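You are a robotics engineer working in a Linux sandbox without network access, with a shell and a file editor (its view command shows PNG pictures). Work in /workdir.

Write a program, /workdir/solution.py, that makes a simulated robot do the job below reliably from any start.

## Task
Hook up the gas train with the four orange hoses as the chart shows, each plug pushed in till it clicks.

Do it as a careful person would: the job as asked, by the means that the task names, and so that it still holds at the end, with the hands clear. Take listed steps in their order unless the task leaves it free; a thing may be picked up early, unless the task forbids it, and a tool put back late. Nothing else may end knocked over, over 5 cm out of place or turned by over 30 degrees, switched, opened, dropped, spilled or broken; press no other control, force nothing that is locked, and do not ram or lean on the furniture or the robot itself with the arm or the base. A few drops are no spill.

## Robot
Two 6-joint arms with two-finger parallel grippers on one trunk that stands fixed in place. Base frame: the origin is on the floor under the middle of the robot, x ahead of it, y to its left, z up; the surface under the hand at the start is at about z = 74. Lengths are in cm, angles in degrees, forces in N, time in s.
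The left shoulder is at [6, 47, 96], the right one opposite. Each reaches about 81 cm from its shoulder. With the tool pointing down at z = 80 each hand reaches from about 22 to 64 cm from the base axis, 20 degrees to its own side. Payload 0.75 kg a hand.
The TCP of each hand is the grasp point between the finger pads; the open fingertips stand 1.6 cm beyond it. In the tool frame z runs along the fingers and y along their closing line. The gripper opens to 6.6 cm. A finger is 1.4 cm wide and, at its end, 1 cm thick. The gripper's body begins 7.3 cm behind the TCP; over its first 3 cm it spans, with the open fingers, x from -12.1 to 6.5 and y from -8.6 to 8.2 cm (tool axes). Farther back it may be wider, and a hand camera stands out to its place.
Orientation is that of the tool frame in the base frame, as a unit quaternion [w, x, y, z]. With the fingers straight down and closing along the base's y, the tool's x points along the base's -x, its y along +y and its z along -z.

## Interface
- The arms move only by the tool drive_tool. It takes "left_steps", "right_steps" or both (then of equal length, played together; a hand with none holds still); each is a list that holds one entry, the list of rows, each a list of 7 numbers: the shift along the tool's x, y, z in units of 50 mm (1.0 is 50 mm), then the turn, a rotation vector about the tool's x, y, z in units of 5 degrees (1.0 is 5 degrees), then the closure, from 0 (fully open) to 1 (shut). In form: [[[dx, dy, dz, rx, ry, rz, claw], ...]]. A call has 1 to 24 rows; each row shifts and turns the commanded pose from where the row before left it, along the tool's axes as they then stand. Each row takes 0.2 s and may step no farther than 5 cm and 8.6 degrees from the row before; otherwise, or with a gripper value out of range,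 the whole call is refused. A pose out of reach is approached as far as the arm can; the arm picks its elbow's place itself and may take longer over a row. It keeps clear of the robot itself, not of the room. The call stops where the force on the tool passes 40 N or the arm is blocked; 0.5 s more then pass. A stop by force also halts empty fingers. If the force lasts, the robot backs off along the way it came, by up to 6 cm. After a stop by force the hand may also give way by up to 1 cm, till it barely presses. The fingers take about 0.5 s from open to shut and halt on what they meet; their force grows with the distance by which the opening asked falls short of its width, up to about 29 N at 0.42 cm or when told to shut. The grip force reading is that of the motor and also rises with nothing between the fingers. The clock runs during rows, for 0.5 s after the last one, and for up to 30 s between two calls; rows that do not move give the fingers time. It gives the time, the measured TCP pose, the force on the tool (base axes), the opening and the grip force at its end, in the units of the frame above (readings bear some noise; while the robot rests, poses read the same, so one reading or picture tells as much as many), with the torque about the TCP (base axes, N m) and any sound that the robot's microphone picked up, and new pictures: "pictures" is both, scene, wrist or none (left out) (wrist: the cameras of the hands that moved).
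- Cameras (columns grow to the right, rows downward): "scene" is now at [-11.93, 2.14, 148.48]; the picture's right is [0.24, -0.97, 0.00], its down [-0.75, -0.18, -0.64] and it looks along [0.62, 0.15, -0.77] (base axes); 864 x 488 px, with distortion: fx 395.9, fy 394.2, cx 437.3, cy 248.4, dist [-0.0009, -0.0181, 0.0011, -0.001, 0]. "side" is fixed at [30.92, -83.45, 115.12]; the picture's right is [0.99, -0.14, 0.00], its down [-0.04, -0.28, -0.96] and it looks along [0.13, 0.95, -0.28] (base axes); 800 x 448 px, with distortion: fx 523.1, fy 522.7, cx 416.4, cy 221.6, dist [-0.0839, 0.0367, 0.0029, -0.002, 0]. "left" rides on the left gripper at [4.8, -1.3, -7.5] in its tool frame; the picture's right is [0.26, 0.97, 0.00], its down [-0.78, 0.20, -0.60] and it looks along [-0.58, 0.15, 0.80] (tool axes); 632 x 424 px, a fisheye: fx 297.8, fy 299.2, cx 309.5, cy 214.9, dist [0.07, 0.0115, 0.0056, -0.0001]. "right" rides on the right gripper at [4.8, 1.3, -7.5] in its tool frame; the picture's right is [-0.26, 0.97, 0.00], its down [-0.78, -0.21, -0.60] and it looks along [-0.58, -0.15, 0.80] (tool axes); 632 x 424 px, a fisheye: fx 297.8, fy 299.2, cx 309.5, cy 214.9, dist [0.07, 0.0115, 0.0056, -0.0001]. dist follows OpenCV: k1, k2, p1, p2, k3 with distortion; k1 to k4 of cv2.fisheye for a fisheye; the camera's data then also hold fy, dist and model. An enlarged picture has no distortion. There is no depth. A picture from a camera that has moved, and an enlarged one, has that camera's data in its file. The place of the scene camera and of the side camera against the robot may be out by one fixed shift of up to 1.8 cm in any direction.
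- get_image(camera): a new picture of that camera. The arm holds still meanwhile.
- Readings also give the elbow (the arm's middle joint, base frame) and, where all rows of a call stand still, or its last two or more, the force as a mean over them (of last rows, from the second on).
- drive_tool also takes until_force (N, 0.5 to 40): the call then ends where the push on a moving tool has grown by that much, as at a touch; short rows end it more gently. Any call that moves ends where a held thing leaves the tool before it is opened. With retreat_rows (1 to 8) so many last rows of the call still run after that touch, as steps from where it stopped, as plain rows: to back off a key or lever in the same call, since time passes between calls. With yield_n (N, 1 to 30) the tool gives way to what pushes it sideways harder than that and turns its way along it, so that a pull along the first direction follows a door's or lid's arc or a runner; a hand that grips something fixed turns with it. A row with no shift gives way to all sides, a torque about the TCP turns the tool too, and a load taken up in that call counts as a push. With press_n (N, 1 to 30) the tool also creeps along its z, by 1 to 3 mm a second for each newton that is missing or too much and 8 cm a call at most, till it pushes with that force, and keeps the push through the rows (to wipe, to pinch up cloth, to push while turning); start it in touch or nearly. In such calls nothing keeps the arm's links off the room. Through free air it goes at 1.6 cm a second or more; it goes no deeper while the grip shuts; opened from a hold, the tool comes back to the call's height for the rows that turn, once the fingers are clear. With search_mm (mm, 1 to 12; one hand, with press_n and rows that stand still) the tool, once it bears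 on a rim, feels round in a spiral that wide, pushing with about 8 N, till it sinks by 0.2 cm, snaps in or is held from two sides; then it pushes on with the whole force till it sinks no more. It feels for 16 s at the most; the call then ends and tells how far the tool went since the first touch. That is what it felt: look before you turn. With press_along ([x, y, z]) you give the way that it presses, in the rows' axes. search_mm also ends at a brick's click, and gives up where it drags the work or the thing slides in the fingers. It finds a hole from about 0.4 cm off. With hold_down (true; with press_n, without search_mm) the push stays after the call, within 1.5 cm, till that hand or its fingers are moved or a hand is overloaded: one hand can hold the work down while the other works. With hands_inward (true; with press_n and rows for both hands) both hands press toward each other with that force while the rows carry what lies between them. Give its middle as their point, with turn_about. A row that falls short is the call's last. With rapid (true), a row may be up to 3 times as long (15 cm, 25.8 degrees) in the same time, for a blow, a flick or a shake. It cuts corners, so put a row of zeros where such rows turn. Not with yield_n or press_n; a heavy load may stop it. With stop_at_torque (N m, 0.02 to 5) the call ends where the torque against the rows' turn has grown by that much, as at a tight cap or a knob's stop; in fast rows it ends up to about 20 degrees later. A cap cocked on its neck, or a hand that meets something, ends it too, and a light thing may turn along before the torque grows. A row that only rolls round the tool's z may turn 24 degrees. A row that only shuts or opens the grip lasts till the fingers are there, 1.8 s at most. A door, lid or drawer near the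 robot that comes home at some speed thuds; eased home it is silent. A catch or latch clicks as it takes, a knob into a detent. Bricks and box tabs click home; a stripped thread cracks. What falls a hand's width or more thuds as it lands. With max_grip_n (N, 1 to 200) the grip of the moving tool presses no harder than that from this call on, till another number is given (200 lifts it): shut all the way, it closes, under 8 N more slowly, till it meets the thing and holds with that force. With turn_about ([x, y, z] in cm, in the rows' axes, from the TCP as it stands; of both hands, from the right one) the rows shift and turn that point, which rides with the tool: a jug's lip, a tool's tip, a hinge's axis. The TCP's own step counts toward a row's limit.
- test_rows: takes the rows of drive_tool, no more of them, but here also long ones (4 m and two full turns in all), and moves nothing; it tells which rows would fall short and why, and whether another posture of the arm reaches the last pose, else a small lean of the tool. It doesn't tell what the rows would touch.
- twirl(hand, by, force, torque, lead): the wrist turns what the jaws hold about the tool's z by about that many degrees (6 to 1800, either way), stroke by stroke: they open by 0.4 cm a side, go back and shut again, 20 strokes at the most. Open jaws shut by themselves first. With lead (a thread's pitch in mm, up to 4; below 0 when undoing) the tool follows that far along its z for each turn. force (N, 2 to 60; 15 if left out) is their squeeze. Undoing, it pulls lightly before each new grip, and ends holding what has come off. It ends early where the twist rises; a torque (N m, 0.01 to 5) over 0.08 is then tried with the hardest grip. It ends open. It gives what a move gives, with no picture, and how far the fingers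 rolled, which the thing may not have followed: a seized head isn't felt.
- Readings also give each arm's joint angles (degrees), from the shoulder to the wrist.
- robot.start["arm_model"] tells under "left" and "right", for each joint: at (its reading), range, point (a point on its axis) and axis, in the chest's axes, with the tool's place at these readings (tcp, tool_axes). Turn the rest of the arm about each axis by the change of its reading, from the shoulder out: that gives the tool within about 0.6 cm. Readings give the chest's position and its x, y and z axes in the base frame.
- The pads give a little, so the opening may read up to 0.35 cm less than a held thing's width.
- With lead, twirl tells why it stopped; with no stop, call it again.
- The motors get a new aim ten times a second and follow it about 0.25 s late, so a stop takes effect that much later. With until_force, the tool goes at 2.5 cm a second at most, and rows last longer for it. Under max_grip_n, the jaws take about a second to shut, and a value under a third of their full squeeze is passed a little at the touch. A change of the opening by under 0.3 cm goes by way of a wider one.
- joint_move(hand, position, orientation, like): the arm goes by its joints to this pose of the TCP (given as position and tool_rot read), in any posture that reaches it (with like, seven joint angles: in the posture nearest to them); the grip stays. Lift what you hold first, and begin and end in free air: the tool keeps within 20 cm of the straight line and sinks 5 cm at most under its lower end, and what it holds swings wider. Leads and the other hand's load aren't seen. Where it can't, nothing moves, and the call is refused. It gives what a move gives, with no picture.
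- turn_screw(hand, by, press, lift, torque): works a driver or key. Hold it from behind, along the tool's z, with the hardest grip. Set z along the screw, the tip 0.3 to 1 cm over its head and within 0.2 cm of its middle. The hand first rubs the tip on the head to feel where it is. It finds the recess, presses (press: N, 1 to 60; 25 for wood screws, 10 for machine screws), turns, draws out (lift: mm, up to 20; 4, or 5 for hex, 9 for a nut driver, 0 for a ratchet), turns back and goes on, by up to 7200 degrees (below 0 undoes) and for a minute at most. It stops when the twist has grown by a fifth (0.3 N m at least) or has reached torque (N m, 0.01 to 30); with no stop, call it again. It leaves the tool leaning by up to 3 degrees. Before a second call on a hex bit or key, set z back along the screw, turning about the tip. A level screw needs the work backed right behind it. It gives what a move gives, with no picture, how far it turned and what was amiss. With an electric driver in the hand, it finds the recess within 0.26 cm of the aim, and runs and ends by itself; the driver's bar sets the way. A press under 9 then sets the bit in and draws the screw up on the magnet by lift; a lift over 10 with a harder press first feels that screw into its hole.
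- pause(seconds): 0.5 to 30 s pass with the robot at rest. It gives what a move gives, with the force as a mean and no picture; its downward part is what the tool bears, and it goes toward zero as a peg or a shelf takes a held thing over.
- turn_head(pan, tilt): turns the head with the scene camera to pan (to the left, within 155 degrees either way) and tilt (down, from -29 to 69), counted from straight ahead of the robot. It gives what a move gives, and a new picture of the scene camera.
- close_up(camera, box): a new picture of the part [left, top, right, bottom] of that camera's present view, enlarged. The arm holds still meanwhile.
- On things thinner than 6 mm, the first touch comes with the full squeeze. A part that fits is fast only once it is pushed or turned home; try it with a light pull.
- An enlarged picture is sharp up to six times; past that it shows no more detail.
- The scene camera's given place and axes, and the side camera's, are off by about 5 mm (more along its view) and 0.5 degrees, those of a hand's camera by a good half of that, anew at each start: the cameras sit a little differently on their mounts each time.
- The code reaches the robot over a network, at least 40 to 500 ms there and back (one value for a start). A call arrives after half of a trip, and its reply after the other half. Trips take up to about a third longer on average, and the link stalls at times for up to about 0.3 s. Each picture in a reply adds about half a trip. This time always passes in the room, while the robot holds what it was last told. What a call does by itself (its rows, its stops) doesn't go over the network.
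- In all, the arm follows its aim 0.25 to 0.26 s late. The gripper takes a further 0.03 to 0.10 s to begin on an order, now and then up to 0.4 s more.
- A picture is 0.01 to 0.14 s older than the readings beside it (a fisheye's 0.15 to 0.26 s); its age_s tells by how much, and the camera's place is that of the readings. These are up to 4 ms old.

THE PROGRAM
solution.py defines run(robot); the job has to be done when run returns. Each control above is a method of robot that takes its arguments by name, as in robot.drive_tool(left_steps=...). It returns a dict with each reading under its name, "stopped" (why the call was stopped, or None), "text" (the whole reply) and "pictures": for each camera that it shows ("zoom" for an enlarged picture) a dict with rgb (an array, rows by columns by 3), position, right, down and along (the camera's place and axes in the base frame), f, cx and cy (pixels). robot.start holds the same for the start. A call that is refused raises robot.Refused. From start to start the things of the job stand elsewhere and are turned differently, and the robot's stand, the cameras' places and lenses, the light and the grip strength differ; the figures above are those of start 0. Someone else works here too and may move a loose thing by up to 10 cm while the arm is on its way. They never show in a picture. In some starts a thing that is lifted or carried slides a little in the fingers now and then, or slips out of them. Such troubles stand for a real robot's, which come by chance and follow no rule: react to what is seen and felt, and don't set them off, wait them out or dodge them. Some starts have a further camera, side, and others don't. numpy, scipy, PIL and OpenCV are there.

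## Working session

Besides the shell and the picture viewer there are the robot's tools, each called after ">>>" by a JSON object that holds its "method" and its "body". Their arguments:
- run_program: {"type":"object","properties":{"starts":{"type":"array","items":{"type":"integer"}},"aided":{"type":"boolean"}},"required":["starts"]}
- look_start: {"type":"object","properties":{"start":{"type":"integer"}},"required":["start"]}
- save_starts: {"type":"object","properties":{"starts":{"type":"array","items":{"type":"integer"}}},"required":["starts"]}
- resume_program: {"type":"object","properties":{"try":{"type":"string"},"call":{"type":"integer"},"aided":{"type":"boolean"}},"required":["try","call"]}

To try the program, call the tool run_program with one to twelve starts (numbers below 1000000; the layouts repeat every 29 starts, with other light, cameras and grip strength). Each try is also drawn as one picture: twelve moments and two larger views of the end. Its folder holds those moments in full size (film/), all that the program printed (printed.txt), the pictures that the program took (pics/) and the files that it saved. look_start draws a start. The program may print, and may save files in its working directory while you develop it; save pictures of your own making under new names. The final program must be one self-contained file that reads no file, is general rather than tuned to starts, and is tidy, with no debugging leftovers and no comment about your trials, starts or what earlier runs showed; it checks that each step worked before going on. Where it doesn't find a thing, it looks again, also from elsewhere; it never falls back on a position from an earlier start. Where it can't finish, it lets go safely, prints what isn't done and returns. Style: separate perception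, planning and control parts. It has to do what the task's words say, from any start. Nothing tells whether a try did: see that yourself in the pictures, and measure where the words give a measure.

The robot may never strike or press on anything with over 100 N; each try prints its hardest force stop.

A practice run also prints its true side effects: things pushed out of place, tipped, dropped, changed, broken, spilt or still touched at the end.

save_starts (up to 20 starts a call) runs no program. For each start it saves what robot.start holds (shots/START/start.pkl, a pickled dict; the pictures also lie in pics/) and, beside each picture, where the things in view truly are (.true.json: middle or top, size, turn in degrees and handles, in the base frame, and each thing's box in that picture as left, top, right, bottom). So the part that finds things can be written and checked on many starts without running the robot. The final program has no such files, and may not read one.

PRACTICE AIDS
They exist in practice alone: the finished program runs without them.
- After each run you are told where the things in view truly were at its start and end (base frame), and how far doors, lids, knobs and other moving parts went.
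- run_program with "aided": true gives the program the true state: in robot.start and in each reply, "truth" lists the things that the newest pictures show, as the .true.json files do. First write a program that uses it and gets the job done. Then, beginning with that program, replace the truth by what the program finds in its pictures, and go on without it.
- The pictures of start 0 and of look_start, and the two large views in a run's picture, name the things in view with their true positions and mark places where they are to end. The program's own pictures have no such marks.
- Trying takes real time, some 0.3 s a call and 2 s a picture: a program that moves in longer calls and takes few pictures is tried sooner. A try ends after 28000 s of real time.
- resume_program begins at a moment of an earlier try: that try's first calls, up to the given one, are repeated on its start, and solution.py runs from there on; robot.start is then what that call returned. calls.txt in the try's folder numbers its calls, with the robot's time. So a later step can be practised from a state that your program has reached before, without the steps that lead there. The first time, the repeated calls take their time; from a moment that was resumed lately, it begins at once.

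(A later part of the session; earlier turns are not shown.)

```bash
cd /workdir && cat src/00_head.py src/50_control.py
```

```text
"""Hook up the gas train: four hoses, eight plugs, as the chart shows.

For each link one hand pinches a hose near its end and lifts it. The other hand takes the
plug that then hangs down, lines it up with its port by its own camera and pushes it home.
The second plug, which now dangles before the rack, is taken and pushed home the same way.
"""
import copy
import itertools

import cv2
import numpy as np
from scipy import ndimage
from scipy.spatial.transform import Rotation

# ----------------------------------------------------------------------------
# The equipment (cm, degrees)
# ----------------------------------------------------------------------------
BENCH_Z = 74.0
STAND_FRONT, STAND_Z = 19.5, 83.3

PORT_Z = BENCH_Z + 15.6
PORT_R, PORT_H, PORT_ROUND, HOLE_R = 0.9, 2.0, 0.105, 0.392
# The ports from left to right, and the four links between them on the chart.
PORTS = (("gas in", "blue"), ("trap", "red"), ("trap", "white"), ("washer", "red"),
         ("washer", "white"), ("dryer", "red"), ("dryer", "white"), ("bubbler", "red"))
PORT_OFFSETS = np.array([0.0, 9.0, 13.0, 21.0, 25.0, 33.0, 37.0, 46.0])
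LINKS = ((0, 2), (1, 3), (4, 5), (6, 7))
# Upright parts of the rack: offset along the row, distance before it, radius, top.
VESSELS = ((0.0, 0.0, 2.0, 87.6), (0.0, 3.0, 1.4, 81.5), (11.0, 0.0, 3.3, 87.6),
           (23.0, 0.0, 3.3, 87.6), (35.0, 0.0, 3.3, 87.6), (46.0, 0.0, 2.1, 87.6))
BASE_HALF_DEPTH, BASE_OVERHANG, BASE_Z = 4.7, 4.0, 77.0

# A plug along its axis, from the middle of its hexagon toward its nose.
HEX_R, HEX_END, HEX_END_R = 0.835, 1.2, 0.77
NOSE_R, NOSE_END, NOSE_END_R = 0.335, 2.4, 0.25
FERRULE_R, FERRULE_END = 0.43, -2.0
HOSE_R, HOSE_LENGTH = 0.37, 27.0
# The root of the hose's bending stiffness over a plug's weight.
HOSE_BEND = 8.1

UP = np.array([0.0, 0.0, 1.0])
HANDS = ("left", "right")
SIDE = {"left": 1.0, "right": -1.0}
OTHER = {"left": "right", "right": "left"}


# ----------------------------------------------------------------------------
# Geometry
# ----------------------------------------------------------------------------
def unit(v):
    v = np.asarray(v, float)
    return v / (np.linalg.norm(v, axis=-1, keepdims=True) + 1e-12)


def turn(axis, degrees):
    return Rotation.from_rotvec(unit(axis) * np.radians(degrees)).as_matrix()


def heading_vector(degrees):
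    return np.array([np.cos(np.radians(degrees)), np.sin(np.radians(degrees)), 0.0])


def heading_of(v):
    return np.degrees(np.arctan2(v[1], v[0]))


def wrap(degrees):
    return (degrees + 180.0) % 360.0 - 180.0


def angle_between(a, b):
    return np.degrees(np.arccos(np.clip(unit(a) @ unit(b), -1.0, 1.0)))


def across(v, axis):
    """The part of v at right angles to the unit vector axis."""
    return v - (v @ axis) * axis


def turn_onto(a, b):
    """The least rotation that takes direction a to direction b."""
    return turn(np.cross(a, b), angle_between(a, b))


def rotation_vector(R):
    return np.degrees(Rotation.from_matrix(R).as_rotvec())


def frame_along(axis, hint):
    """Axes with z along axis and x toward hint."""
    z = unit(axis)
    x = unit(across(np.asarray(hint, float), z))
    return np.stack([x, np.cross(z, x), z], -1)


def distances(points, others):
    """From each of the points to the nearest of the others."""
    if not len(others):
        return np.full(len(points), np.inf)
    return np.linalg.norm(np.asarray(points)[:, None] - others, axis=-1).min(1)


class Pose:
    """A frame: its origin and its axes as columns. A plug's z points along its nose."""

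    def __init__(self, point, axes, score=0.0):
        self.point, self.axes, self.score = np.asarray(point, float), np.asarray(axes, float), score

    @property
    def axis(self):
        return self.axes[:, 2]

    def along(self, distance):
        return self.point + distance * self.axis

    def world(self, local):
        return self.point + np.asarray(local, float) @ self.axes.T

    def local(self, world):
        return (np.asarray(world, float) - self.point) @ self.axes

    def __matmul__(self, inner):
        return Pose(self.world(inner.point), self.axes @ inner.axes, inner.score)

    def inverse(self):
        return Pose(-self.point @ self.axes, self.axes.T)

    def shifted(self, shift):
        return Pose(self.point + shift, self.axes, self.score)

    def backed(self, distance):
        return self.shifted(-distance * self.axis)

    def angle_to(self, other):
        return np.linalg.norm(rotation_vector(self.axes.T @ other.axes))

    def toward(self, other, share):
        spin = rotation_vector(self.axes.T @ other.axes)
        return Pose(self.point + share * (other.point - self.point),
                    self.axes @ turn(spin, share * np.linalg.norm(spin)))


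class View:
    """A picture with its camera."""

    def __init__(self, picture):
        self.rgb = picture["rgb"]
        axes = np.array([picture["right"], picture["down"], picture["along"]], float).T
        self.pose = Pose(picture["position"], Rotation.from_matrix(axes).as_matrix())
        self.focal = np.array([picture["f"], picture.get("fy", picture["f"])], float)
        self.centre = np.array([picture["cx"], picture["cy"]], float)
        self.size = np.array(self.rgb.shape[1::-1], float)
        self.fisheye = picture["dist"] if picture.get("model") == "fisheye" else None

    def placed(self, pose):
        view = copy.copy(self)
        view.pose = pose
        return view

    def project(self, points):
        local = self.pose.local(points)
        if self.fisheye is None:
            return local[..., :2] / np.maximum(local[..., 2:], 1e-3) * self.focal + self.centre
        angle = np.arctan2(np.linalg.norm(local[..., :2], axis=-1, keepdims=True), local[..., 2:])
        radius = angle * np.polyval([*self.fisheye[::-1], 1.0], angle ** 2)
        return unit(local[..., :2]) * radius * self.focal + self.centre

    def at_depth(self, pixels, depth):
        """The places that pixels of an enlarged picture show, at this depth."""
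        xy = (np.asarray(pixels, float) - self.centre) / self.focal
        return self.pose.world(np.concatenate([xy, np.ones_like(xy[..., :1])], -1) * depth)

    def scale_at(self, points):
        """Pixels per cm."""
        return self.focal[0] / self.pose.local(points)[..., 2]

    def shows(self, points, margin=0.0):
        pixels = self.project(points)
        return np.all((pixels >= margin) & (pixels <= self.size - 1 - margin), axis=-1)

    def box(self, points, reach=0.0):
        """The part of the picture that holds the points and so many cm round them."""
        pixels = self.project(points)
        margin = reach * self.focal[0] / distances([self.pose.point], points)[0]
        low, high = pixels.min(0) - margin, pixels.max(0) + margin
        size = np.minimum(np.maximum(high - low, 0.6 * np.max(high - low)), self.size)
        low = np.clip((low + high - size) / 2, 0, self.size - size)
        return [int(v) for v in (*low, *(low + size))]


def sample(image, pixels):
    """Bilinear samples of an image at (..., 2) pixels."""
    flat = np.asarray(pixels, np.float32).reshape(-1, 2)
    count = len(flat)
    grid = np.resize(flat, (-(-count // 1024), 1024, 2))
    values = cv2.remap(image, grid, None, cv2.INTER_LINEAR, borderMode=cv2.BORDER_REPLICATE)
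    values = values.reshape(-1, *image.shape[2:])[:count]
    return values.reshape(np.shape(pixels)[:-1] + image.shape[2:])


def blurred(image, sigma):
    return cv2.GaussianBlur(np.asarray(image, np.float32), (0, 0), sigma)


# ----------------------------------------------------------------------------
# Control
# ----------------------------------------------------------------------------
class Setback(Exception):
    """A step did not work."""


class Rig:
    """The robot, its last readings and its two arms."""

    def __init__(self, robot):
        self.robot, self.reading = robot, robot.start
        self.arms = {hand: Arm(self, hand) for hand in HANDS}
        self.clicks = 0

    def call(self, control, **arguments):
        """Use one of the robot's controls, and listen for a plug's click."""
        try:
            reply = getattr(self.robot, control)(**arguments)
        except self.robot.Refused as refusal:
            raise Setback(f"the robot refused: {refusal}") from None
        heard = " ".join(line for line in reply["text"].splitlines() if line.startswith("heard"))
        self.clicks += "snap" in heard or "click" in heard
        if "left_position" in reply:
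            self.reading = reply
        return reply

    def drive(self, paths):
        """Send each arm through its poses, a row for each, all at once."""
        count = max(len(path) for path in paths.values())
        for first in range(0, count, 24):
            parts = {arm: [path[min(k, len(path) - 1)] for k in range(first, min(first + 24, count))]
                     for arm, path in paths.items()}
            self.call("drive_tool", **{f"{arm.hand}_steps": [arm.rows(part)] for arm, part in parts.items()})
            trouble = self.reading["stopped"] or ("out of reach" in self.reading["text"] and "a pose was out of reach")
            for arm, part in parts.items():
                arm.aim = arm.pose if trouble else part[-1]
            if trouble:
                raise Setback(trouble)

    def move(self, paths, speed=14.0):
        """Move the arms along their waypoints, easing in and out, at a mean speed in cm/s."""
        lengths = {arm: np.cumsum([0.0] + [max(np.linalg.norm(b.point - a.point), a.angle_to(b) / 1.75) + 1e-6
                                           for a, b in zip([arm.aim, *path], path)])
                   for arm, path in paths.items()}
        count = int(max(length[-1] for length in lengths.values()) / (0.2 * speed)) + 2
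        shares = (1 - np.cos(np.pi * np.arange(1, count + 1) / count)) / 2
        eased = {}
        for arm, path in paths.items():
            stops = [arm.aim, *path, path[-1]]
            places = np.interp(shares * lengths[arm][-1], lengths[arm], np.arange(len(path) + 1))
            eased[arm] = [stops[int(k)].toward(stops[int(k) + 1], k % 1) for k in places]
        self.drive(eased)

    def enlarged(self, camera, box):
        return View(self.call("close_up", camera=camera, box=box)["pictures"]["zoom"])

    def overview(self, points, pan=0.0, tilt=52.0):
        """An enlarged picture from the head that shows the points."""
        whole = View(self.call("turn_head", pan=pan, tilt=tilt)["pictures"]["scene"])
        return self.enlarged("scene", whole.box(points))


class Arm:
    """One arm: where it is, where it was sent, and its camera."""

    # Fine moves end with the big joints turning the same way each time, so that their friction
    # leaves them equally far behind.
    RUN_UP = np.array([1.0, -2.2, 1.6, 0.0, 0.0, 0.0])

    def __init__(self, rig, hand):
        self.rig, self.hand = rig, hand
        self.aim, self.opening = self.pose, min(self.width, FULL_OPENING)
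        view = View(rig.reading["pictures"][hand])
        self.camera = view.placed(self.pose.inverse() @ view.pose)

    def read(self, name):
        return self.rig.reading[f"{self.hand}_{name}"]

    @property
    def pose(self):
        return Pose(self.read("position"), Rotation.from_quat(np.roll(self.read("tool_rot"), -1)).as_matrix())

    @property
    def width(self):
        return self.read("width")

    @property
    def support(self):
        """The upward force on the tool."""
        return self.read("wrist_force")[2]

    @property
    def is_parked(self):
        return np.linalg.norm(self.aim.point - parked(self.hand).point) < 0.5

    def rows(self, poses):
        claw = 1 - self.opening / FULL_OPENING
        return [[float(v) for v in (*(a.local(b.point) / 5), *(rotation_vector(a.axes.T @ b.axes) / 5), claw)]
                for a, b in zip([self.aim, *poses], poses)]

    def move(self, *path, speed=14.0):
        self.rig.move({self: path}, speed)

    def grip(self, opening, rows=3):
        self.opening = opening
        self.rig.drive({self: [self.aim] * rows})

    def allowing_for_lag(self, goal):
        """Where to aim for the goal, if the arm trails its aim as it does now."""
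        pose = self.pose
        return Pose(goal.point + self.aim.point - pose.point, self.aim.axes @ pose.axes.T @ goal.axes)

    def advance(self, goal, speed=6.0):
        """Go to the goal, with the last stretch along the fingers."""
        aim = self.allowing_for_lag(goal)
        ahead = self.aim.local(aim.point)
        run_up = [] if ahead[2] > max(1.5, 2 * np.hypot(*ahead[:2])) else [aim.backed(2.5)]
        self.move(*run_up, aim, speed=speed)
        if np.linalg.norm(self.read("wrist_force")) > 18.0:
            raise Setback("the hand met something")

    def relax(self, lag):
        """Stop pressing: aim as far off the present pose as the arm trailed in free air."""
        self.move(lag @ self.pose, speed=3.0)

    @property
    def lag(self):
        """What takes the tool's pose to its aim."""
        return self.aim @ self.pose.inverse()

    def turn_joints(self, *targets):
        self.rig.drive({self: [forward(self.hand, q) for q in targets]})

    def settle(self):
        """Come down on the aim after a run-up."""
        self.nudge(np.zeros(3))

    def nudge(self, shift):
        """Shift the tool a little by the three big joints, so that it can be repeated to a millimetre."""
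        q = inverse(self.hand, self.aim)
        start = q.copy()
        q[:3] += np.linalg.solve(jacobian(self.hand, q)[:, :3], shift)
        lift = self.RUN_UP * [0, 1, 0, 0, 0, 0]
        self.turn_joints(start + lift, q + self.RUN_UP, q + self.RUN_UP, q + (self.RUN_UP + lift) / 2,
                         q + lift, q + 0.6 * lift, q + 0.3 * lift, q)

    def sink(self, distance):
        """Go down by the shoulder alone."""
        q = inverse(self.hand, self.aim)
        step = np.array([0, -distance / jacobian(self.hand, q)[2, 1], 0, 0, 0, 0])
        count = int(abs(distance) / 0.25) + 1
        self.turn_joints(*(q + step * k / count for k in range(1, count + 1)))

    def push(self, newtons):
        """Press down so much harder, by winding up each joint by its share of the load."""
        q = inverse(self.hand, self.aim)
        torques = -newtons * np.degrees(jacobian(self.hand, q)[2]) / 100
        count = int(abs(newtons) / 2.0) + 1
        self.turn_joints(*(q + torques / JOINT_STIFFNESS * k / count for k in range(1, count + 1)))

    def pull_up(self, height):
        """Draw a wedged plug straight out, till the tool is at this height."""
        for _ in range(7):
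            if self.pose.point[2] < height:
                self.push(-5.0)

    def picture(self):
        return View(self.rig.call("get_image", camera=self.hand)["pictures"][self.hand])

    def enlarged(self, points, reach):
        return self.rig.enlarged(self.hand, self.camera.box(self.pose.local(points), reach))

    def finger_mask(self):
        """The pixels of the hand's camera that its own fingers fill."""
        mask = np.zeros(self.camera.rgb.shape[:2], np.uint8)
        points = finger_points(self.width)
        for finger in (points[points[:, 1] > 0], points[points[:, 1] < 0]):
            cv2.fillConvexPoly(mask, cv2.convexHull(self.camera.project(finger).astype(np.int32)), 255)
        return cv2.dilate(mask, np.ones((15, 15), np.uint8))

    def hides(self, point):
        """Whether the fingers stand between the camera and the point."""
        return sample(cv2.erode(self.finger_mask(), np.ones((21, 21), np.uint8)), self.camera.project(self.pose.local(point))) > 0

    def fix_aim(self):
        """Rows are steps from the last aim, which a call that ends early leaves in doubt: set it anew."""
        self.rig.call("joint_move", hand=self.hand, position=self.aim.point.tolist(),
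                      orientation=np.roll(Rotation.from_matrix(self.aim.axes).as_quat(), 1).tolist(),
                      like=np.insert(inverse(self.hand, self.aim), 2, 0.0).tolist())
```

```bash
cd /workdir && sed -n 1,330p src/60_job.py
```

```text
# ----------------------------------------------------------------------------
# The job
# ----------------------------------------------------------------------------
def port_name(port):
    return "the {1} port of the {0}".format(*PORTS[port])


class Job:
    """The steps of the work, each checked before the next."""

    SETBACKS_ALLOWED, RECOVERIES_ALLOWED, VAIN_SEARCHES_ALLOWED, STEPS_ALLOWED = 18, 6, 3, 70
    HOVER = 0.5
    # Where the nose is tried, ahead of the hole and to its left as the hand's camera sees them.
    TRIES = ((0.22, 0.0), (0.44, 0.0), (0.0, 0.0), (0.22, 0.15), (0.22, -0.15), (0.66, 0.0), (-0.22, 0.0))

    def __init__(self, robot):
        self.rig = Rig(robot)
        self.arms = self.rig.arms
        self.rack = None
        # What must be added to the places that the head's camera gives, and what each arm adds to a port's.
        self.scene_shift = np.zeros(3)
        self.port_shifts = {hand: np.zeros(3) for hand in HANDS}
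        # For a hand that holds something: the path on which it can put it down.
        self.ways_down = {}
        self.failed_pinches, self.failed_plans, self.setbacks, self.vain_searches = [], [], 0, 0
        # For each port: how its hose arched each time that its free plug was sought, or it was swung.
        self.takes, self.swings = ([[] for _ in PORTS] for _ in range(2))

    # Moving and looking round --------------------------------------------------
    def travel(self, arm, goal, speed=14.0, hoses=()):
        arm.move(*route(arm.hand, self.rack, arm.aim, goal, arm.opening, hoses), speed=speed)

    def park(self, hands=HANDS, hoses=()):
        paths = {}
        for hand in hands:
            arm = self.arms[hand]
            if not arm.is_parked:
                paths[arm] = (route(hand, self.rack, arm.aim, parked(hand), arm.opening, hoses) if self.rack
                              else joint_path(hand, arm.aim, parked(hand)))
        if paths:
            self.rig.move(paths)

    def overview(self):
        """The head's view of the bench. It also tells where the rack is and which ports are open."""
        self.park()
        scene = [(x, y, z) for x, z in ((18, BENCH_Z), (56, PORT_Z + 2)) for y in (-42, 42)]
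        for pan, tilt in ((0, 52), (15, 46), (-15, 46)):
            view = self.rig.overview(scene, pan, tilt)
            if self.rack is None and (ports := find_ports(view)) is not None:
                self.scene_shift, ports = true_to_scale(view, ports)
                self.rack = Rack(ports)
            if self.rack:
                view = view.placed(view.pose.shifted(self.scene_shift))
                self.rack.plugged -= open_ports(view, self.rack.ports)
                return view
        raise Setback("the rack was not found")

    def survey_by_hand(self, arm):
        """The hoses that a hand's camera sees, also where the robot's stand hides them from the head."""
        arm.opening = FULL_OPENING
        self.travel(arm, surveying(arm.hand, self.rack))
        arm.grip(FULL_OPENING)
        hoses = BenchMap(arm.picture(), *self.rack.forecourt, hidden=arm.finger_mask()).find_hoses()
        self.park()
        return hoses

    def surveys(self, view):
        """The hoses on the bench: as the head sees them, and then as each hand does."""
        yield [hose for hose in BenchMap(view, *self.rack.forecourt).find_hoses() if self.rack.is_behind(hose)]
        for arm in self.arms.values():
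            yield self.survey_by_hand(arm)

    # Taking a hose from the bench ---------------------------------------------
    @staticmethod
    def bench_map(arm, centre, reach):
        return BenchMap(arm.picture(), centre - reach, centre + reach, centre[2], arm.finger_mask())

    def look_for_hose(self, arm, pinch, hoses):
        """How far the hose lies from where the head's camera saw it."""
        plug = pinch.hose.plugs[0]
        self.travel(arm, pinch.lookout().backed(2.5))
        for farther in (0.0, -3.5, 3.5):
            arm.move(pinch.lookout(farther), speed=6.0)
            shift, plugs = self.bench_map(arm, plug.point, 13.0).shift_from(hoses, 6.0)
            if shift is not None and distances([plug.point + shift], [p.point for p in plugs])[0] < 1.2:
                return shift
        raise Setback("the hose is no longer where it lay")

    def pinch_hose(self, pinch, hoses):
        arm = self.arms[pinch.hand]
        arm.opening = pinch.opening
        shift = self.look_for_hose(arm, pinch, hoses)
        for height, reach in ((8.0, 1.3), (3.2, 1.1), (1.6, 0.8)):
            arm.advance(pinch.pose(shift).backed(height))
            aside = self.bench_map(arm, pinch.spot + shift, 5.0).snap_to_hose(pinch.piece + shift, reach)
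            if aside is None:
                raise Setback("the hose is no longer where it lay")
            shift = shift + aside
        self.touch_bench(arm, pinch.pose(shift))
        # Upright fingertips must slide freely as they close; a leaning hand's upper finger must keep low.
        arm.move(arm.aim.shifted((-0.012 * abs(pinch.lean) if pinch.lean else 0.35) * UP), speed=3.0)
        arm.grip(0.0, rows=4)
        arm.move(arm.aim.backed(4.5), speed=5.0)
        if not 0.25 < arm.width < 0.92:
            raise Setback("the fingers did not close on one hose")
        self.ways_down[arm.hand] = way_down(arm.hand, self.rack, LIFT_TIP, 88.0)

    @staticmethod
    def touch_bench(arm, goal):
        """Step along the fingers till their tips rest lightly on the bench."""
        free = arm.support
        for _ in range(9):
            offset, lag = goal.local(arm.pose.point), arm.lag
            step = max(0.45, -offset[2] - 0.8)
            arm.move(arm.aim.shifted(goal.axes @ [*np.clip(-offset[:2], -0.3, 0.3), step]), speed=3.0)
            progress = goal.local(arm.pose.point)[2] - offset[2]
            friction = 8.0 if offset[2] + progress < -1.2 else 2.0 if progress < 0.35 * step else 5.0
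            if arm.support > free + friction:
                return arm.relax(lag)
        raise Setback("the fingertips did not find the bench")

    # Taking a hanging plug ---------------------------------------------------
    @staticmethod
    def look_for_plug(arm, guess, radius):
        view = arm.enlarged([guess.along(NOSE_END), guess.along(FERRULE_END - 1.0)], radius)
        plug = PlugFinder(view).find(guess, radius)
        if plug and plug.point[2] > BENCH_Z + 2.0 and plug.axis[2] < -0.65 and not arm.hides(plug.point):
            return plug
        return None

    def spot_hanging_plug(self, arm, guess, heading, hoses):
        """Face a plug that should hang about there, and find it."""
        arm.opening = FULL_OPENING
        lookout, middle = watching(guess, heading), 1.2 * arm.camera.pose.point[1]
        self.travel(arm, with_room(self.rack, lookout.backed(2.0)), hoses=hoses)
        for lower, aside, radius in ((0, 0, 7.0), (0, 3.5, 9.0), (0, -3.5, 9.0), (3, 0, 10.0), (-3, 0, 10.0)):
            place = Pose(lookout.world([lower, middle + aside, -0.5 * (radius - 7.0)]), lookout.axes)
            arm.move(with_room(self.rack, place), speed=6.0)
            plug = self.look_for_plug(arm, guess, radius)
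            if plug and self.rack.clearance(plug.point[None]) > 0.5 and plug.point[0] < self.rack.x - 2.0:
                arm.opening = CATCH_OPENING
                return Pose(plug.point, frame_along(plug.axis + guess.axis, plug.axes[:, 0]))
        raise Setback("the hanging plug was not found")

    def take_plug(self, arm, plug, heading):
        """Close in on a plug before the hand and grip it; gives its pose in the tool's frame."""
        arm.advance(catching(arm.hand, self.rack, plug, heading).backed(4.5))
        for count, radius in enumerate((3.5, 1.5, 1.5, 1.5, 1.5, 1.5)):
            seen = self.look_for_plug(arm, plug, radius) or self.look_for_plug(arm, plug, 2 * radius)
            if seen is None:
                raise Setback("the plug went out of sight")
            plug = Pose(seen.point, frame_along(seen.axis + max(count, 0.5) * plug.axis, seen.axes[:, 0]))
            held = arm.pose.inverse() @ plug
            if np.all(np.abs(GRIPPED_PLUG.local(held.point)) < [0.4, 0.3 * arm.opening - 0.5, 0.3 + 0.03 * count]):
                arm.grip(0.0, rows=5)
                if 1.1 < arm.width < 1.85:
                    return Pose(held.point * [1, 0, 1], frame_along(held.axis * [1, 0, 1] + NOSE_IN_TOOL, held.axes[:, 0]))
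                break
            arm.advance(catching(arm.hand, self.rack, plug, heading))
        raise Setback("the fingers did not close on the plug")

    def hand_over(self, plan):
        """Lift the pinched hose and pass its far plug to the other hand."""
        giver, taker = self.arms[plan.pinch.hand], self.arms[plan.hand]
        lifted, line, plug = plan_handover(self.rack, plan)
        x, y, _ = giver.aim.point
        clear = pinching(np.array([min(x, self.rack.x - 13), y, 86.0]), plan.pinch.heading, max(plan.pinch.tip, 15), 0.0)
        giver.move(clear, *joint_path(giver.hand, clear, lifted), speed=8.0)
        held = self.take_plug(taker, self.spot_hanging_plug(taker, plug, plan.heading, line), plan.heading)
        raised = gripping(Pose([*plug.point[:2], PORT_Z + 6.0], POINTING_DOWN), plan.heading)
        line, plug = hanging_hose((raised @ GRIPPED_PLUG).along(FERRULE_END), plan.arch, 90, HOSE_LENGTH)
        lowered = pinching(line[int(len(line) * plan.pinch.long_end / HOSE_LENGTH)], plan.arch + 180, LIFT_TIP, 0.0)
        self.rig.move({taker: [raised], giver: [lowered]}, 6.0)
        self.ways_down = {taker.hand: way_down(taker.hand, self.rack, 0.0, 62.0)}
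        giver.grip(3.5)
        giver.move(giver.aim.backed(7.0), *joint_path(giver.hand, giver.aim.backed(7.0), parked(giver.hand)))
        return held

    # Plugging in -------------------------------------------------------------
    def sight(self, arm, port, held, mouth, radius=0.0):
        """One more picture's word on the held plug, in the tool's frame, and on the port's mouth."""
        plug = arm.pose @ held.pose
        view = arm.enlarged([plug.along(FERRULE_END - 0.3), mouth.pose.along(-PORT_H)], 1.1 + 0.7 * radius)
        plug, found = PlugFinder(view).locate(plug), PortFinder(view, PORTS[port][1]).locate(mouth.pose, radius)
        if plug:
            held.add(arm.pose.inverse() @ plug)
        if found:
            mouth.add(found)
        return plug and found

    def line_up(self, arm, port, heading, held, mouth, offset):
        """Bring the nose to this offset over the hole; gives its height there."""
        aside = offset[0] * heading_vector(heading) + offset[1] * heading_vector(heading + 90)
        for count in range(10):
            if not self.sight(arm, port, held, mouth):
                arm.settle()
                continue
            plug, up = arm.pose @ held.pose, mouth.pose.axis
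            miss = mouth.pose.along(self.HOVER) + across(aside, up) - plug.along(NOSE_END)
            if angle_between(plug.axis, -up) > 5.0 + 0.4 * count:
                arm.move(arm.allowing_for_lag(over_port(held.pose, mouth.pose, heading, 1.2)), speed=4.0)
                arm.settle()
            elif np.linalg.norm(across(miss, up)) > 0.1 + 0.01 * count or abs(miss @ up) > 0.3:
                arm.nudge(miss)
            else:
                return self.HOVER - miss @ up
        raise Setback(f"the plug could not be lined up with {port_name(port)}")

    def push_home(self, arm, height):
        """Feel whether the nose enters, and if so push till the plug clicks."""
        hover, lag, level, clicks = arm.aim, arm.lag, arm.pose.point[2] - height, self.rig.clicks
        arm.sink(height + 0.4)
        arm.push(5.0)
        for count in range(12):
            arm.push(3.5)
            depth = level - arm.pose.point[2]
            if self.rig.clicks > clicks and depth > 0.6:
                arm.push(3.5)
                arm.relax(lag)
                return True
            if depth < min(0.34 + 0.07 * count, 0.7) or arm.support > 26.0:
                break
        if depth > 0.7:
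            arm.relax(lag)
            arm.pull_up(level - 0.2)
        arm.move(hover.shifted(0.5 * UP), speed=3.0)
        arm.settle()
        return False

    def learn_port(self, hand, port, place):
        """Keep where a hand found a port. The first one also tells how far off the rack stands."""
        if not self.scene_shift[0]:
            shift = (place - self.rack.ports[port]) * X_AXIS
            self.scene_shift, self.rack.ports = self.scene_shift + shift, self.rack.ports + shift
        self.port_shifts[hand] = place - self.rack.ports[port]

    def plug_in(self, arm, port, heading, held):
        """Carry the held plug to the port and push it home."""
        heading = (port_heading(arm.hand, self.rack, port, heading, held) or (0, heading))[1]
        held = Average(held, 2, 3)
        mouth = Average(Pose(self.rack.ports[port] + self.port_shifts[arm.hand], np.eye(3)), 0, 6)

        def over(height, before):
            return over_port(held.pose, mouth.pose, heading, height).shifted(-before * heading_vector(heading))

        self.travel(arm, over(3.5, 4.0), speed=8.0)
        for height, before in ((2.5, 3.5), (2.0, 5.0), (3.0, 7.0)):
            arm.move(arm.allowing_for_lag(over(height, before)), speed=4.0)
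            if self.sight(arm, port, held, mouth, 1.0 + before):
                break
        else:
            raise Setback(f"{port_name(port)} or the plug for it was not seen")
        arm.move(arm.allowing_for_lag(over(1.8, 0.5)), speed=4.0)
        self.sight(arm, port, held, mouth, 1.0)
        arm.move(arm.allowing_for_lag(over(0.8, 0.0)), speed=4.0)
        arm.settle()
        self.learn_port(arm.hand, port, mouth.pose.point)
        for offset in self.TRIES:
            if self.push_home(arm, self.line_up(arm, port, heading, held, mouth, offset)):
                self.rack.plugged.add(port)
                self.ways_down.clear()
                return self.let_go(arm)
        raise Setback(f"the plug did not go into {port_name(port)}")

    @staticmethod
    def let_go(arm):
        arm.grip(max(arm.opening, RELEASE_OPENING))
        arm.move(arm.aim.backed(7.0), speed=5.0)

    def swing_forward(self, port, hand, start, end):
        """Turn a seated plug in its port, so that its hose hangs before the rack."""
        arm = self.arms[hand]
        plug = upright_plug(self.rack.ports[port] + self.port_shifts[hand], -HEX_END)
        arm.opening = RELEASE_OPENING
        self.travel(arm, gripping(plug, start).backed(9.0))
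        arm.move(gripping(plug, start).backed(7.0), speed=6.0)
        plug = self.look_for_plug(arm, plug, 2.5)
        if plug is None:
            raise Setback(f"the plug in {port_name(port)} was not found")
        held = self.take_plug(arm, plug, start)
        lag, count = arm.lag, int(abs(end - start) / 12) + 1
        for _ in range(count):
            plug = arm.pose @ held
            turned = Pose(plug.point, turn(plug.axis, (start - end) / count) @ plug.axes) @ held.inverse()
            if joint_room(arm.hand, [turned, turned.backed(7.0)]) < 5.0:
                break
            arm.move(lag @ turned, speed=5.0)
        arm.push(15.0)
        arm.relax(lag)
        self.let_go(arm)

    # The links ---------------------------------------------------------------
    def begin_link(self, view):
        """Take a hose from the bench and plug one end in, or first lay it where that can be done."""
        for hoses in self.surveys(view):
            plan = plan_link(self.rack, self.open_links(), hoses, self.failed_pinches, self.failed_plans)
            pinch = plan.pinch if plan else plan_fetch(self.rack, hoses, self.failed_pinches)
            if pinch:
                break
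        else:
            self.vain_searches += 1
            raise Setback("no hose lies within reach")
        self.failed_pinches.append(pinch)
        self.pinch_hose(pinch, hoses)
        if not plan:
            raise Setback("a hose had to be moved first")
        self.failed_plans.append(plan)
        self.plug_in(self.arms[plan.hand], plan.first, plan.heading, self.hand_over(plan))
        self.failed_pinches, self.failed_plans = [], []

    def finish_link(self, view, first, second):
        """Plug in the end that dangles from the first port, or first bring it before the rack."""
        arch = find_arch(view, {arch: dangling(self.rack, first, arch)[0] for arch in range(-180, 180, 3)})
        takes, swings = self.takes[first], self.swings[first]
        awkward = abs(arch) < 113 - 4 * len(swings)
        missed = len(takes) > len(swings) and abs(abs(arch) - handiest_arch(self.rack)) > 8
        plan = plan_second_plug(self.rack, first, second, arch, (0, 15, -15)[len(takes) % 3])
        if awkward or missed or not plan:
            stuck = any(abs(wrap(arch - before)) < 10 for before in swings)
            if swing := plan_swing(self.rack, first, second, arch, 20.0 * stuck):
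                swings.append(arch)
                return self.swing_forward(first, *swing)
        if not plan:
            raise Setback(f"the hose in {port_name(first)} hangs out of reach")
        takes.append(arch)
        line, plug = dangling(self.rack, first, arch)
        hand, at_plug, at_port = plan
        arm = self.arms[hand]
        held = self.take_plug(arm, self.spot_hanging_plug(arm, plug, at_plug, line), at_plug)
        self.ways_down[hand] = [arm.aim]
```

```bash
cd /workdir && sed -n 330,400p src/60_job.py; cat src/40_plan.py
```

```text
        self.ways_down[hand] = [arm.aim]
        self.plug_in(arm, second, at_port, held)

    def recover(self, attempt):
        """Put down what the hands hold, the empty hand going first, and bring both back."""
        for arm in sorted(self.arms.values(), key=lambda arm: arm.hand in self.ways_down):
            way = self.ways_down.get(arm.hand)
            if way and arm.width > 0.25 and attempt < 3:
                arm.move(arm.aim.shifted(2.0 * UP), speed=4.0)
                self.travel(arm, way[0], speed=8.0)
                arm.move(*way, speed=6.0)
            self.ways_down.pop(arm.hand, None)
            if not arm.is_parked:
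                arm.grip(max(arm.opening, RELEASE_OPENING))
                arm.move(arm.aim.shifted(3.0 * (attempt > 1) * UP), arm.aim.backed(7.0).shifted(3.0 * (attempt - 1) * UP))
                self.park([arm.hand])
                arm.fix_aim()

    def open_links(self):
        return [link for link in LINKS if not (self.rack and self.rack.plugged >= set(link))]

    def next_step(self):
        """Look at the bench and do what is due; tells whether anything was."""
        view = self.overview()
        begun = [ports for link in self.open_links() for ports in (link, link[::-1]) if ports[0] in self.rack.plugged]
        if begun:
            self.finish_link(view, *begun[0])
        elif self.open_links() and self.vain_searches < self.VAIN_SEARCHES_ALLOWED:
            self.begin_link(view)
        else:
            return False
        return True

    def work(self):
        in_a_row = 0
        for _ in range(self.STEPS_ALLOWED):
            try:
                if in_a_row:
                    self.recover(in_a_row)
                elif self.setbacks > self.SETBACKS_ALLOWED or not self.next_step():
                    break
                in_a_row = 0
            except Setback as setback:
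                print("Setback:", setback)
                self.setbacks, in_a_row = self.setbacks + 1, in_a_row + 1
                if in_a_row > self.RECOVERIES_ALLOWED:
                    break
        for first, second in self.open_links():
            print(f"Not done: {port_name(first)} is not joined to {port_name(second)}.")


def run(robot):
    Job(robot).work()
# ----------------------------------------------------------------------------
# Planning: the arms' kinematics
# ----------------------------------------------------------------------------
UPPER_ARM, UPPER_ARM_BEND, FOREARM, HAND_LENGTH = 30.59, 11.31, 30.0, 19.97
# The six joints that move. The wrist keeps to one side of its straight posture.
JOINT_RANGES = np.array([[-175, 175], [-104, 70], [16, 178], [-175, 175], [10, 126], [-175, 175]], float)
JOINT_STIFFNESS = np.array([6.0, 6.0, 6.0, 1.0, 1.5, 1.0])  # N m per degree
X_AXIS, Y_AXIS = np.eye(3)[:2]
TOOL_ON_WRIST = turn(Y_AXIS, 90)
POINTING_DOWN = turn(Y_AXIS, 180)


def shoulder(hand):
    return np.array([6.0, 47.0 * SIDE[hand], 96.0])


def forward(hand, q):
    """The tool's pose at these joint angles."""
    sign = -SIDE[hand]
    base = turn(UP, sign * q[0])
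    forearm = base @ turn(Y_AXIS, q[1] + q[2] - 90)
    wrist = shoulder(hand) + base @ turn(Y_AXIS, q[1] + UPPER_ARM_BEND) @ UP * UPPER_ARM + FOREARM * forearm[:, 0]
    axes = forearm @ Rotation.from_euler("XYX", q[3:] * [sign, 1, sign], degrees=True).as_matrix() @ TOOL_ON_WRIST
    return Pose(wrist + HAND_LENGTH * axes[:, 2], axes)


def inverse(hand, pose):
    """The joint angles for a pose of the tool; beyond reach, those of the stretched arm."""
    sign = -SIDE[hand]
    wrist = pose.along(-HAND_LENGTH) - shoulder(hand)
    span = np.linalg.norm(wrist)
    rise = np.degrees(np.arcsin(wrist[2] / span))
    upper, lower = (np.degrees(np.arccos(np.clip((a * a + span ** 2 - b * b) / (2 * a * span), -1, 1)))
                    for a, b in ((UPPER_ARM, FOREARM), (FOREARM, UPPER_ARM)))
    lift, pitch = 90 - rise - upper - UPPER_ARM_BEND, lower - rise
    m = (turn(UP, heading_of(wrist)) @ turn(Y_AXIS, pitch)).T @ pose.axes @ TOOL_ON_WRIST.T
    roll, bend, twist = np.degrees([np.arctan2(m[1, 0], -m[2, 0]), np.arccos(np.clip(m[0, 0], -1, 1)),
                                    np.arctan2(m[0, 1], m[0, 2])])
    return np.array([sign * heading_of(wrist), lift, pitch + 90 - lift, sign * roll, bend, sign * twist])


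def joint_room(hand, poses):
    """The least that any joint has left of its range in these poses."""
    q = np.array([inverse(hand, pose) for pose in poses])
    return np.minimum(q - JOINT_RANGES[:, 0], JOINT_RANGES[:, 1] - q).min()


def is_rolled_over(hand, pose):
    """Whether the hand faces so far inward that its wrist must roll the other way round."""
    return inverse(hand, pose)[3] > 30.0


def jacobian(hand, q):
    """How far the TCP moves for a degree of each joint."""
    here = forward(hand, q).point
    return np.array([forward(hand, q + step).point - here for step in 0.01 * np.eye(6)]).T / 0.01


def joint_path(hand, start, goal, count=12):
    a, b = inverse(hand, start), inverse(hand, goal)
    return [forward(hand, a + share * (b - a)) for share in np.linspace(0, 1, count + 1)[1:-1]] + [goal]


# ----------------------------------------------------------------------------
# Planning: what is in the way
# ----------------------------------------------------------------------------
FULL_OPENING, FINGERTIP = 6.6, 1.6


def finger_points(opening):
    """The fingers are wedges."""
    return np.array([(side * min(0.7 + 0.28 * back, 2.5), hand * (opening / 2 + thick * min(0.1 + 0.47 * back, 2.6)),
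                      FINGERTIP - back)
                     for back in (0.0, 1.0, 2.0, 3.2, 4.3, 5.4, 7.0, 8.5)
                     for side in (-1, 0, 1) for hand in (-1, 1) for thick in (0, 1)])


BODY_POINTS = np.array([*itertools.product((-1.8, 1.8), np.linspace(-7.8, 7.8, 9), (-7.0, -9.7)),
                        *itertools.product((4.0, 6.3), (-2.2, 2.2), (-7.0, -9.0)),
                        *itertools.product((-7.5, -12.1), (-2.2, 2.2), (-8.9, -13.2)),
                        *itertools.product((-3.0, 3.0), (-3.0, 3.0), (-14.0, -18.0, -22.0))])


def hanging_hose(start, outward, rise, length):
    """The centre line and the plug of a hose that leaves a fixed place so many degrees above level."""
    angles = np.radians(np.linspace(0.5, 75, 150))
    places = -FERRULE_END * np.array([np.sin(angles), np.cos(angles)])
    tips, line, count = angles, [places], int(length / 0.25)
    for _ in range(count):
        angles = angles + places[0] / HOSE_BEND ** 2 * length / count
        places = places + np.array([np.sin(angles), np.cos(angles)]) * length / count
        line.append(places)
    k = np.argmax(angles > np.radians(90 + rise))
    plane = np.array([-heading_vector(outward), UP])
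    line = np.array(line)[::-1, :, k] @ plane
    nose = -np.array([np.sin(tips[k]), np.cos(tips[k])]) @ plane
    return line - line[0] + start, Pose(start - line[0], frame_along(nose, heading_vector(outward)))


class Rack:
    """The row of ports, and the plugs that sit in them."""

    def __init__(self, ports):
        self.ports = ports
        self.plugged = set()

    @property
    def frame(self):
        """At the first port's foot: x away from the robot, y to the left."""
        left = unit((self.ports[0] - self.ports[-1]) * [1, 1, 0])
        return Pose(self.ports[0] * [1, 1, 0], np.stack([np.cross(left, UP), left, UP], -1))

    @property
    def x(self):
        return self.ports[:, 0].mean()

    @property
    def forecourt(self):
        """Two corners of the part of the bench where hoses may lie."""
        return (12.0, -52.0), (self.x - BASE_HALF_DEPTH + 1.0, 52.0)

    def is_behind(self, hose):
        """Whether the hose lies before the rack's base, whose dark labels look much like plugs."""
        return self.frame.local([plug.point for plug in hose.plugs])[:, 0].mean() < -BASE_HALF_DEPTH - 0.6

    def clearance(self, points, stand_slack=0.0):
        """How far the nearest of the points is from the rack, its hoses and the robot's stand."""
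        x, y, z = self.frame.local(points).T
        gaps = [np.maximum(points[:, 0] - STAND_FRONT, z - STAND_Z) + stand_slack,
                np.max([np.abs(x) - BASE_HALF_DEPTH, y - BASE_OVERHANG, -y - PORT_OFFSETS[-1] - BASE_OVERHANG,
                        z - BASE_Z], 0)]
        posts = [(offset, 0.0, PORT_R, PORT_Z + 7.0 * (k in self.plugged)) for k, offset in enumerate(PORT_OFFSETS)]
        for offset, before, radius, top in (*VESSELS, *posts):
            gaps.append(np.maximum(np.hypot(x + before, y + offset) - radius, z - top))
        return np.min(gaps)

    def room(self, pose, opening):
        return self.clearance(pose.world(np.concatenate([finger_points(opening), BODY_POINTS])))


def shortfall(value, wanted):
    return max(0.0, wanted - value)


def parked(hand):
    return Pose([28.0, 43.0 * SIDE[hand], 104.0], POINTING_DOWN)


def surveying(hand, rack):
    """From here the hand's camera looks down on the strip of bench beside the robot's stand."""
    return Pose([32.0, 8.0 * SIDE[hand], 103.0], turn(Y_AXIS, 20.0) @ POINTING_DOWN)


def route(hand, rack, start, goal, opening, hoses=()):
    """A path between two poses that keeps off the rack, the bench and hoses in the air."""
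    outline = np.concatenate([finger_points(opening)[::5], BODY_POINTS])

    def aside(pose, back, height):
        x, y, z = pose.point
        return Pose([min(x, rack.x - back), y, max(z, height)], pose.axes)

    def cost(pose):
        points = pose.world(outline)
        return (shortfall(rack.clearance(points), 3.0) ** 2 + shortfall(points[:, 2].min(), BENCH_Z + 4.0) ** 2
                + 0.5 * shortfall(distances(points, hoses).min(), 4.0) ** 2)

    choices = [[]]
    for back, height in ((12, 88), (12, 97), (21, 92), (21, 100)):
        first, last = aside(start, back, height), aside(goal, back, height)
        choices += [[first], [last], [first, last]]
    paths = []
    for between in choices:
        if not between or joint_room(hand, between) > 2:
            stops = [start, *between, goal]
            path = [pose for a, b in zip(stops, stops[1:]) for pose in joint_path(hand, a, b, 8)]
            steps = np.linalg.norm(np.diff([start.point] + [pose.point for pose in path], axis=0), axis=1)
            paths.append((steps @ (0.3 + np.array([cost(pose) for pose in path])) + len(between), path))
    return min(paths, key=lambda option: option[0])[1]


# ----------------------------------------------------------------------------
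# Planning: grasps
# ----------------------------------------------------------------------------
# A plug is taken from behind and aside, so that the hand's camera sees its nose and the port.
GRIP_ANGLE = 60.0
NOSE_IN_TOOL = turn(Y_AXIS, GRIP_ANGLE) @ UP
AHEAD_IN_TOOL = turn(Y_AXIS, GRIP_ANGLE - 90) @ UP
GRIPPED_PLUG = Pose(0.65 * NOSE_IN_TOOL + 0.65 * AHEAD_IN_TOOL, frame_along(NOSE_IN_TOOL, AHEAD_IN_TOOL))
RELEASE_OPENING, CATCH_OPENING = 2.7, 5.0
# The lifted hose hangs from a hand that is tipped so far toward its long end, and droops in the fingers.
LIFT_TIP, PINCH_DROOP = 30.0, 7.0


def gripping(plug, heading):
    """The tool's pose for taking a plug while it faces this way."""
    return Pose(plug.point, frame_along(plug.axis, heading_vector(heading))) @ GRIPPED_PLUG.inverse()


def upright_plug(port, height):
    """A plug with its nose so high over the port."""
    return Pose(port + (height + NOSE_END) * UP, POINTING_DOWN)


def over_port(held, mouth, heading, height):
    """The tool's pose that stands the held plug on the port's axis, its nose so high over the mouth."""
    axes = gripping(upright_plug(mouth.point, 0.0), heading).axes
    axes = turn_onto(axes @ held.axis, -mouth.axis) @ axes
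    return Pose(mouth.along(height) - axes @ held.along(NOSE_END), axes)


def pinching(spot, heading, tip, lean):
    """The tool's pose on a hose that runs on along the heading: tipped toward that end, leaning aside."""
    axes = turn(UP, heading) @ turn(X_AXIS, lean) @ turn(Y_AXIS, -tip) @ POINTING_DOWN
    return Pose(spot, axes).backed(FINGERTIP - HOSE_R)


def cheapest(options):
    """What the option of least cost holds, cost first; None if there is no option."""
    return min(options, key=lambda option: option[0], default=None)


def port_headings(hand, rack, port, held=GRIPPED_PLUG, spare=5.0):
    """The ways that this hand can face with a plug in this port, each with a cost."""
    options = []
    for heading in range(-60, 61, 5):
        seated, over = (over_port(held, Pose(rack.ports[port], np.eye(3)), heading, height) for height in (-1.2, 4.5))
        joints = joint_room(hand, [seated, over, over.backed(4.0), seated.backed(7.0)])
        room = rack.room(seated.shifted(1.5 * UP), RELEASE_OPENING)
        if joints > spare and room > 0.2 and not is_rolled_over(hand, seated):
            options.append((shortfall(joints, 25) / 6 + 4 * shortfall(room, 1.0), heading))
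    return options


def port_heading(hand, rack, port, wanted, held=GRIPPED_PLUG):
    """The cost of plugging this port with this hand, and the way to face for it."""
    return cheapest([(cost + abs(heading - wanted) / 20, heading)
                     for cost, heading in port_headings(hand, rack, port, held)])


def watching(plug, heading):
    """The tool's pose for finding a plug that should hang about there."""
    return gripping(plug, heading).backed(11.0).shifted(-1.0 * UP)


def catch_room(hand, rack, poses):
    """What the joints have left in these poses, and how far the open hand keeps from everything."""
    low = min(pose.world(BODY_POINTS)[:, 2].min() for pose in poses) - BENCH_Z
    return joint_room(hand, poses), min(low + 0.5, *(rack.room(pose, CATCH_OPENING) for pose in poses))


def catch_heading(hand, rack, plug, hose_heading, wanted):
    """The cost of taking a hanging plug with this hand, and the way to face for it."""
    options = []
    for heading in range(-50, 51, 5):
        pose = gripping(plug, heading)
        joints, room = catch_room(hand, rack, [pose, pose.backed(4.5), watching(plug, heading)])
        if joints > 4 and room > 1.0 and abs(wrap(hose_heading - heading)) < 135 and not is_rolled_over(hand, pose):
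            options.append((abs(heading - wanted) / 20 + shortfall(joints, 25) / 6 + shortfall(room, 3.0), heading))
    return cheapest(options)


def catching(hand, rack, plug, heading):
    """The tool's pose on a hanging plug, leaning with it as far as there is room."""
    options = []
    for lean in (1.0, 0.75, 0.5, 0.25, 0.0):
        pose = gripping(Pose(plug.point, frame_along(lean * plug.axis - (1 - lean) * UP, X_AXIS)), heading)
        joints, room = catch_room(hand, rack, [pose, pose.backed(4.5)])
        options.append((shortfall(joints, 3.0) + shortfall(room, 0.6) - 0.01 * lean, pose))
    return cheapest(options)[1]


def with_room(rack, pose):
    """The pose, raised as far as the open hand needs to clear the robot's stand."""
    while rack.room(pose, FULL_OPENING) < 1.0:
        pose = pose.shifted(0.5 * UP)
    return pose


class Pinch:
    """Where and how a hand takes a hose from the bench."""

    def __init__(self, hand, hose, index, tip, lean, opening):
        self.hand, self.hose, self.tip, self.lean, self.opening = hand, hose, tip, lean, opening
        self.piece, self.spot = hose.line[max(index - 4, 0):index + 5], hose.line[index]
        self.long_end = HOSE_LENGTH - TRACE_STEP * index
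        self.heading = heading_of(hose.line[index + 2] - hose.line[index - 2])

    def pose(self, shift=0.0):
        """The fingertips touch the bench. A leaning hand's lower finger sticks there, so it is set near the hose."""
        pose = pinching(self.spot + shift, self.heading, self.tip, self.lean)
        closing = pose.axes[:, 1]
        pose = pose.shifted(np.clip(4 * closing[2], -1, 1) * (self.opening / 2 - 0.95) * closing)
        return pose.backed((pose.world(finger_points(self.opening))[:, 2].min() - BENCH_Z) / pose.axis[2])

    def lookout(self, farther=0.0):
        """From here the hand's camera sees the plug beside the spot."""
        return self.pose(self.hose.plugs[0].along(0.3 + farther) - self.spot).backed(14.0)

    def cost(self, rack, failed):
        """How awkward the hand's pose is; None if it can't be taken."""
        pose = self.pose()
        joints = joint_room(self.hand, [pose, self.lookout()])
        if joints < 4:
            return None
        body = np.concatenate([pose.backed(back).world(BODY_POINTS) for back in (-0.3, 2.0, 4.0, 6.0, 8.0)])
        fingers = rack.clearance(pose.world(finger_points(self.opening))) + 0.7
        if min(rack.clearance(body) - 0.4, fingers) < 0:
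            return None
        room = min(rack.clearance(body, stand_slack=0.8) - 0.4, fingers)
        # Beside its plug a hose stands a little off the bench, where a leaning hand takes it best.
        leaning = abs(self.lean / 18) ** 3 * np.interp(HOSE_LENGTH - self.long_end, (1.5, 4.5), (1.0, 2.0))
        repeats = sum(0.7 for pinch in failed if pinch.hand == self.hand and pinch.lean == self.lean
                      and np.linalg.norm(pinch.spot - self.spot) < 6.0)
        return self.tip / 30 + leaning + repeats + shortfall(joints, 15) / 8 + 1.4 * shortfall(room, 2.1) ** 2


def plan_pinch(hand, rack, hoses, failed, farthest=9.5):
    """The cost of the best pinch that this hand can make within so far of a plug, and that pinch."""
    options, shunned = [], [pinch.spot for pinch in failed if pinch.hand == hand]
    for whole in hoses:
        for hose in whole.from_each_end():
            others = [point for other in hoses if other is not whole for point in other.line]
            others += [point for other in hoses for plug in other.plugs if plug is not hose.plugs[0]
                       for point in plug.world(inside(0.9, -1.2, 0.0, 1.2, 1.8))]
            for index in range(3, min(int(farthest / TRACE_STEP) + 1, len(hose.line) - 4), 2):
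                free = distances(hose.line[index - 1:index + 2], others).min() - HOSE_R
                base = (4 * shortfall(0.25, whole.covered) + 3 * (len(whole.plugs) < 2) + 2 * shortfall(free, 2.4) ** 2
                        + 0.15 * abs(TRACE_STEP * index - 4)
                        + sum(1.5 for spot in shunned if np.linalg.norm(spot - hose.line[index]) < 1.5))
                if options and base > cheapest(options)[0]:
                    continue
                gap = min(free, rack.clearance(hose.line[index:index + 1], stand_slack=9.0) - 1.2)
                for tip, lean in itertools.product((0, 15, 30), (0, -8, 8, -13, 13, -20, 20, -26, 26)):
                    pinch = Pinch(hand, hose, index, tip, lean, np.clip(2 * (gap - 1.2), 1.9, 2.8))
                    if (cost := pinch.cost(rack, failed)) is not None:
                        options.append((base + cost, pinch))
    return cheapest(options)


def plan_fetch(rack, hoses, failed):
    """Any pinch at all, for a hose that must first be laid in a better place."""
    best = cheapest(filter(None, (plan_pinch(hand, rack, hoses, failed, HOSE_LENGTH / 2) for hand in HANDS)))


class LinkPlan:
    """How one link is begun: the hand that plugs its first port, the way it faces, and the way
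    that the hose then arches from it, forward of the rack and toward the second port."""

    def __init__(self, link, hand, heading, pinch):
        self.link, self.hand, self.heading, self.pinch = link, hand, heading, pinch
        self.first, self.second = link if hand == "left" else link[::-1]
        self.arch = -SIDE[hand] * min(132.0, 125.0 - SIDE[hand] * heading)


def plan_link(rack, links, hoses, failed_pinches, failed_plans):
    """The easiest link to begin, mindful of what has failed."""
    pinches = {hand: plan_pinch(hand, rack, hoses, failed_pinches) for hand in HANDS}
    options = []
    for link, hand in itertools.product(links, HANDS):
        pinch = pinches[OTHER[hand]]
        repeats = sum(plan.link == link and plan.hand == hand for plan in failed_plans)
        for cost, heading in port_headings(hand, rack, link[hand == "right"]) if pinch else ():
            inward = -SIDE[hand] * heading
            cost += abs(inward - 20) / 20 + shortfall(inward, -5) / 5 + 0.2 * links.index(link) + 0.5 * repeats
            options.append((cost + pinch[0], LinkPlan(link, hand, heading, pinch[1])))
    best = cheapest(options)


def plan_handover(rack, plan):
    """The lifting hand's pose from which the far plug hangs before the other hand, and that plug."""
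    place = np.array([rack.x - 14.0, 3.5 * SIDE[plan.hand], 89.0])
    line, plug = hanging_hose(np.zeros(3), plan.arch + 180, LIFT_TIP - plan.pinch.tip - PINCH_DROOP, plan.pinch.long_end)
    shift = place - plug.point
    return pinching(shift, plan.arch + 180, LIFT_TIP, 0.0), line + shift, plug.shifted(shift)


def dangling(rack, port, arch):
    """The centre line and the free plug of a hose that sits in a port and arches this way."""
    return hanging_hose(rack.ports[port] + (HEX_END - FERRULE_END) * UP, arch, 90, HOSE_LENGTH)


def handiest_arch(rack):
    """From this arch the free plug dangles well clear of both the rack and the robot's stand."""
    return 125.0 + 1.6 * (rack.x - 42.5)


def plan_second_plug(rack, first, second, arch, wanted=0.0):
    """The hand that takes a dangling plug to its port, and the ways it faces at the plug and the port."""
    plug, options = dangling(rack, first, arch)[1], []
    for hand in HANDS:
        plugging = port_heading(hand, rack, second, wanted)
        catching = plugging and catch_heading(hand, rack, plug, arch + 180, plugging[1])
        if catching:
            options.append((plugging[0] + catching[0], hand, catching[1], plugging[1]))
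    best = cheapest(options)
    return best and best[1:]


def plan_swing(rack, first, second, arch, extra):
    """The hand that takes a seated plug, and the ways it faces before and after it has turned the
    hose forward. Some extra turn makes up for a plug that rolls in the fingers."""
    turns = [wrap(goal - arch) for goal in (handiest_arch(rack), -handiest_arch(rack))
             if plan_second_plug(rack, first, second, goal)]
    options = []
    for hand in HANDS:
        headings = {heading: cost for cost, heading in port_headings(hand, rack, first, spare=9.0)}
        for start, end, wanted in itertools.product(headings, headings, turns):
            clear = 180 - abs(wrap(arch - start))
            if start != end and clear > 15 and all(heading in headings for heading in range(*sorted((start, end)), 5)):
                miss = abs(end - start - wanted - np.copysign(extra, wanted))
                options.append((miss / 5 + shortfall(clear, 45) / 5 + headings[start] + 0.5 * headings[end], hand, start, end))
    best = cheapest(options)
    return best and best[1:]


def way_down(hand, rack, tip, inward):
    """The path on which a hand lays its hose along the middle of the bench. It is tipped so far at
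    first, and the hose leaves it so many degrees from straight ahead."""
    x, side = max(rack.x - 16.0, STAND_FRONT + 10.0), SIDE[hand]
    middle = max(side * rack.ports[:, 1].mean(), 0.0)
    return [pinching(np.array([x, (middle + y) * side, z]), -inward * side, tip - less, 0.0)
            for y, z, less in ((2.0, 96.0, 0.0), (5.0, 86.0, 0.0), (12.0, BENCH_Z + 2.0, 15.0))]
```

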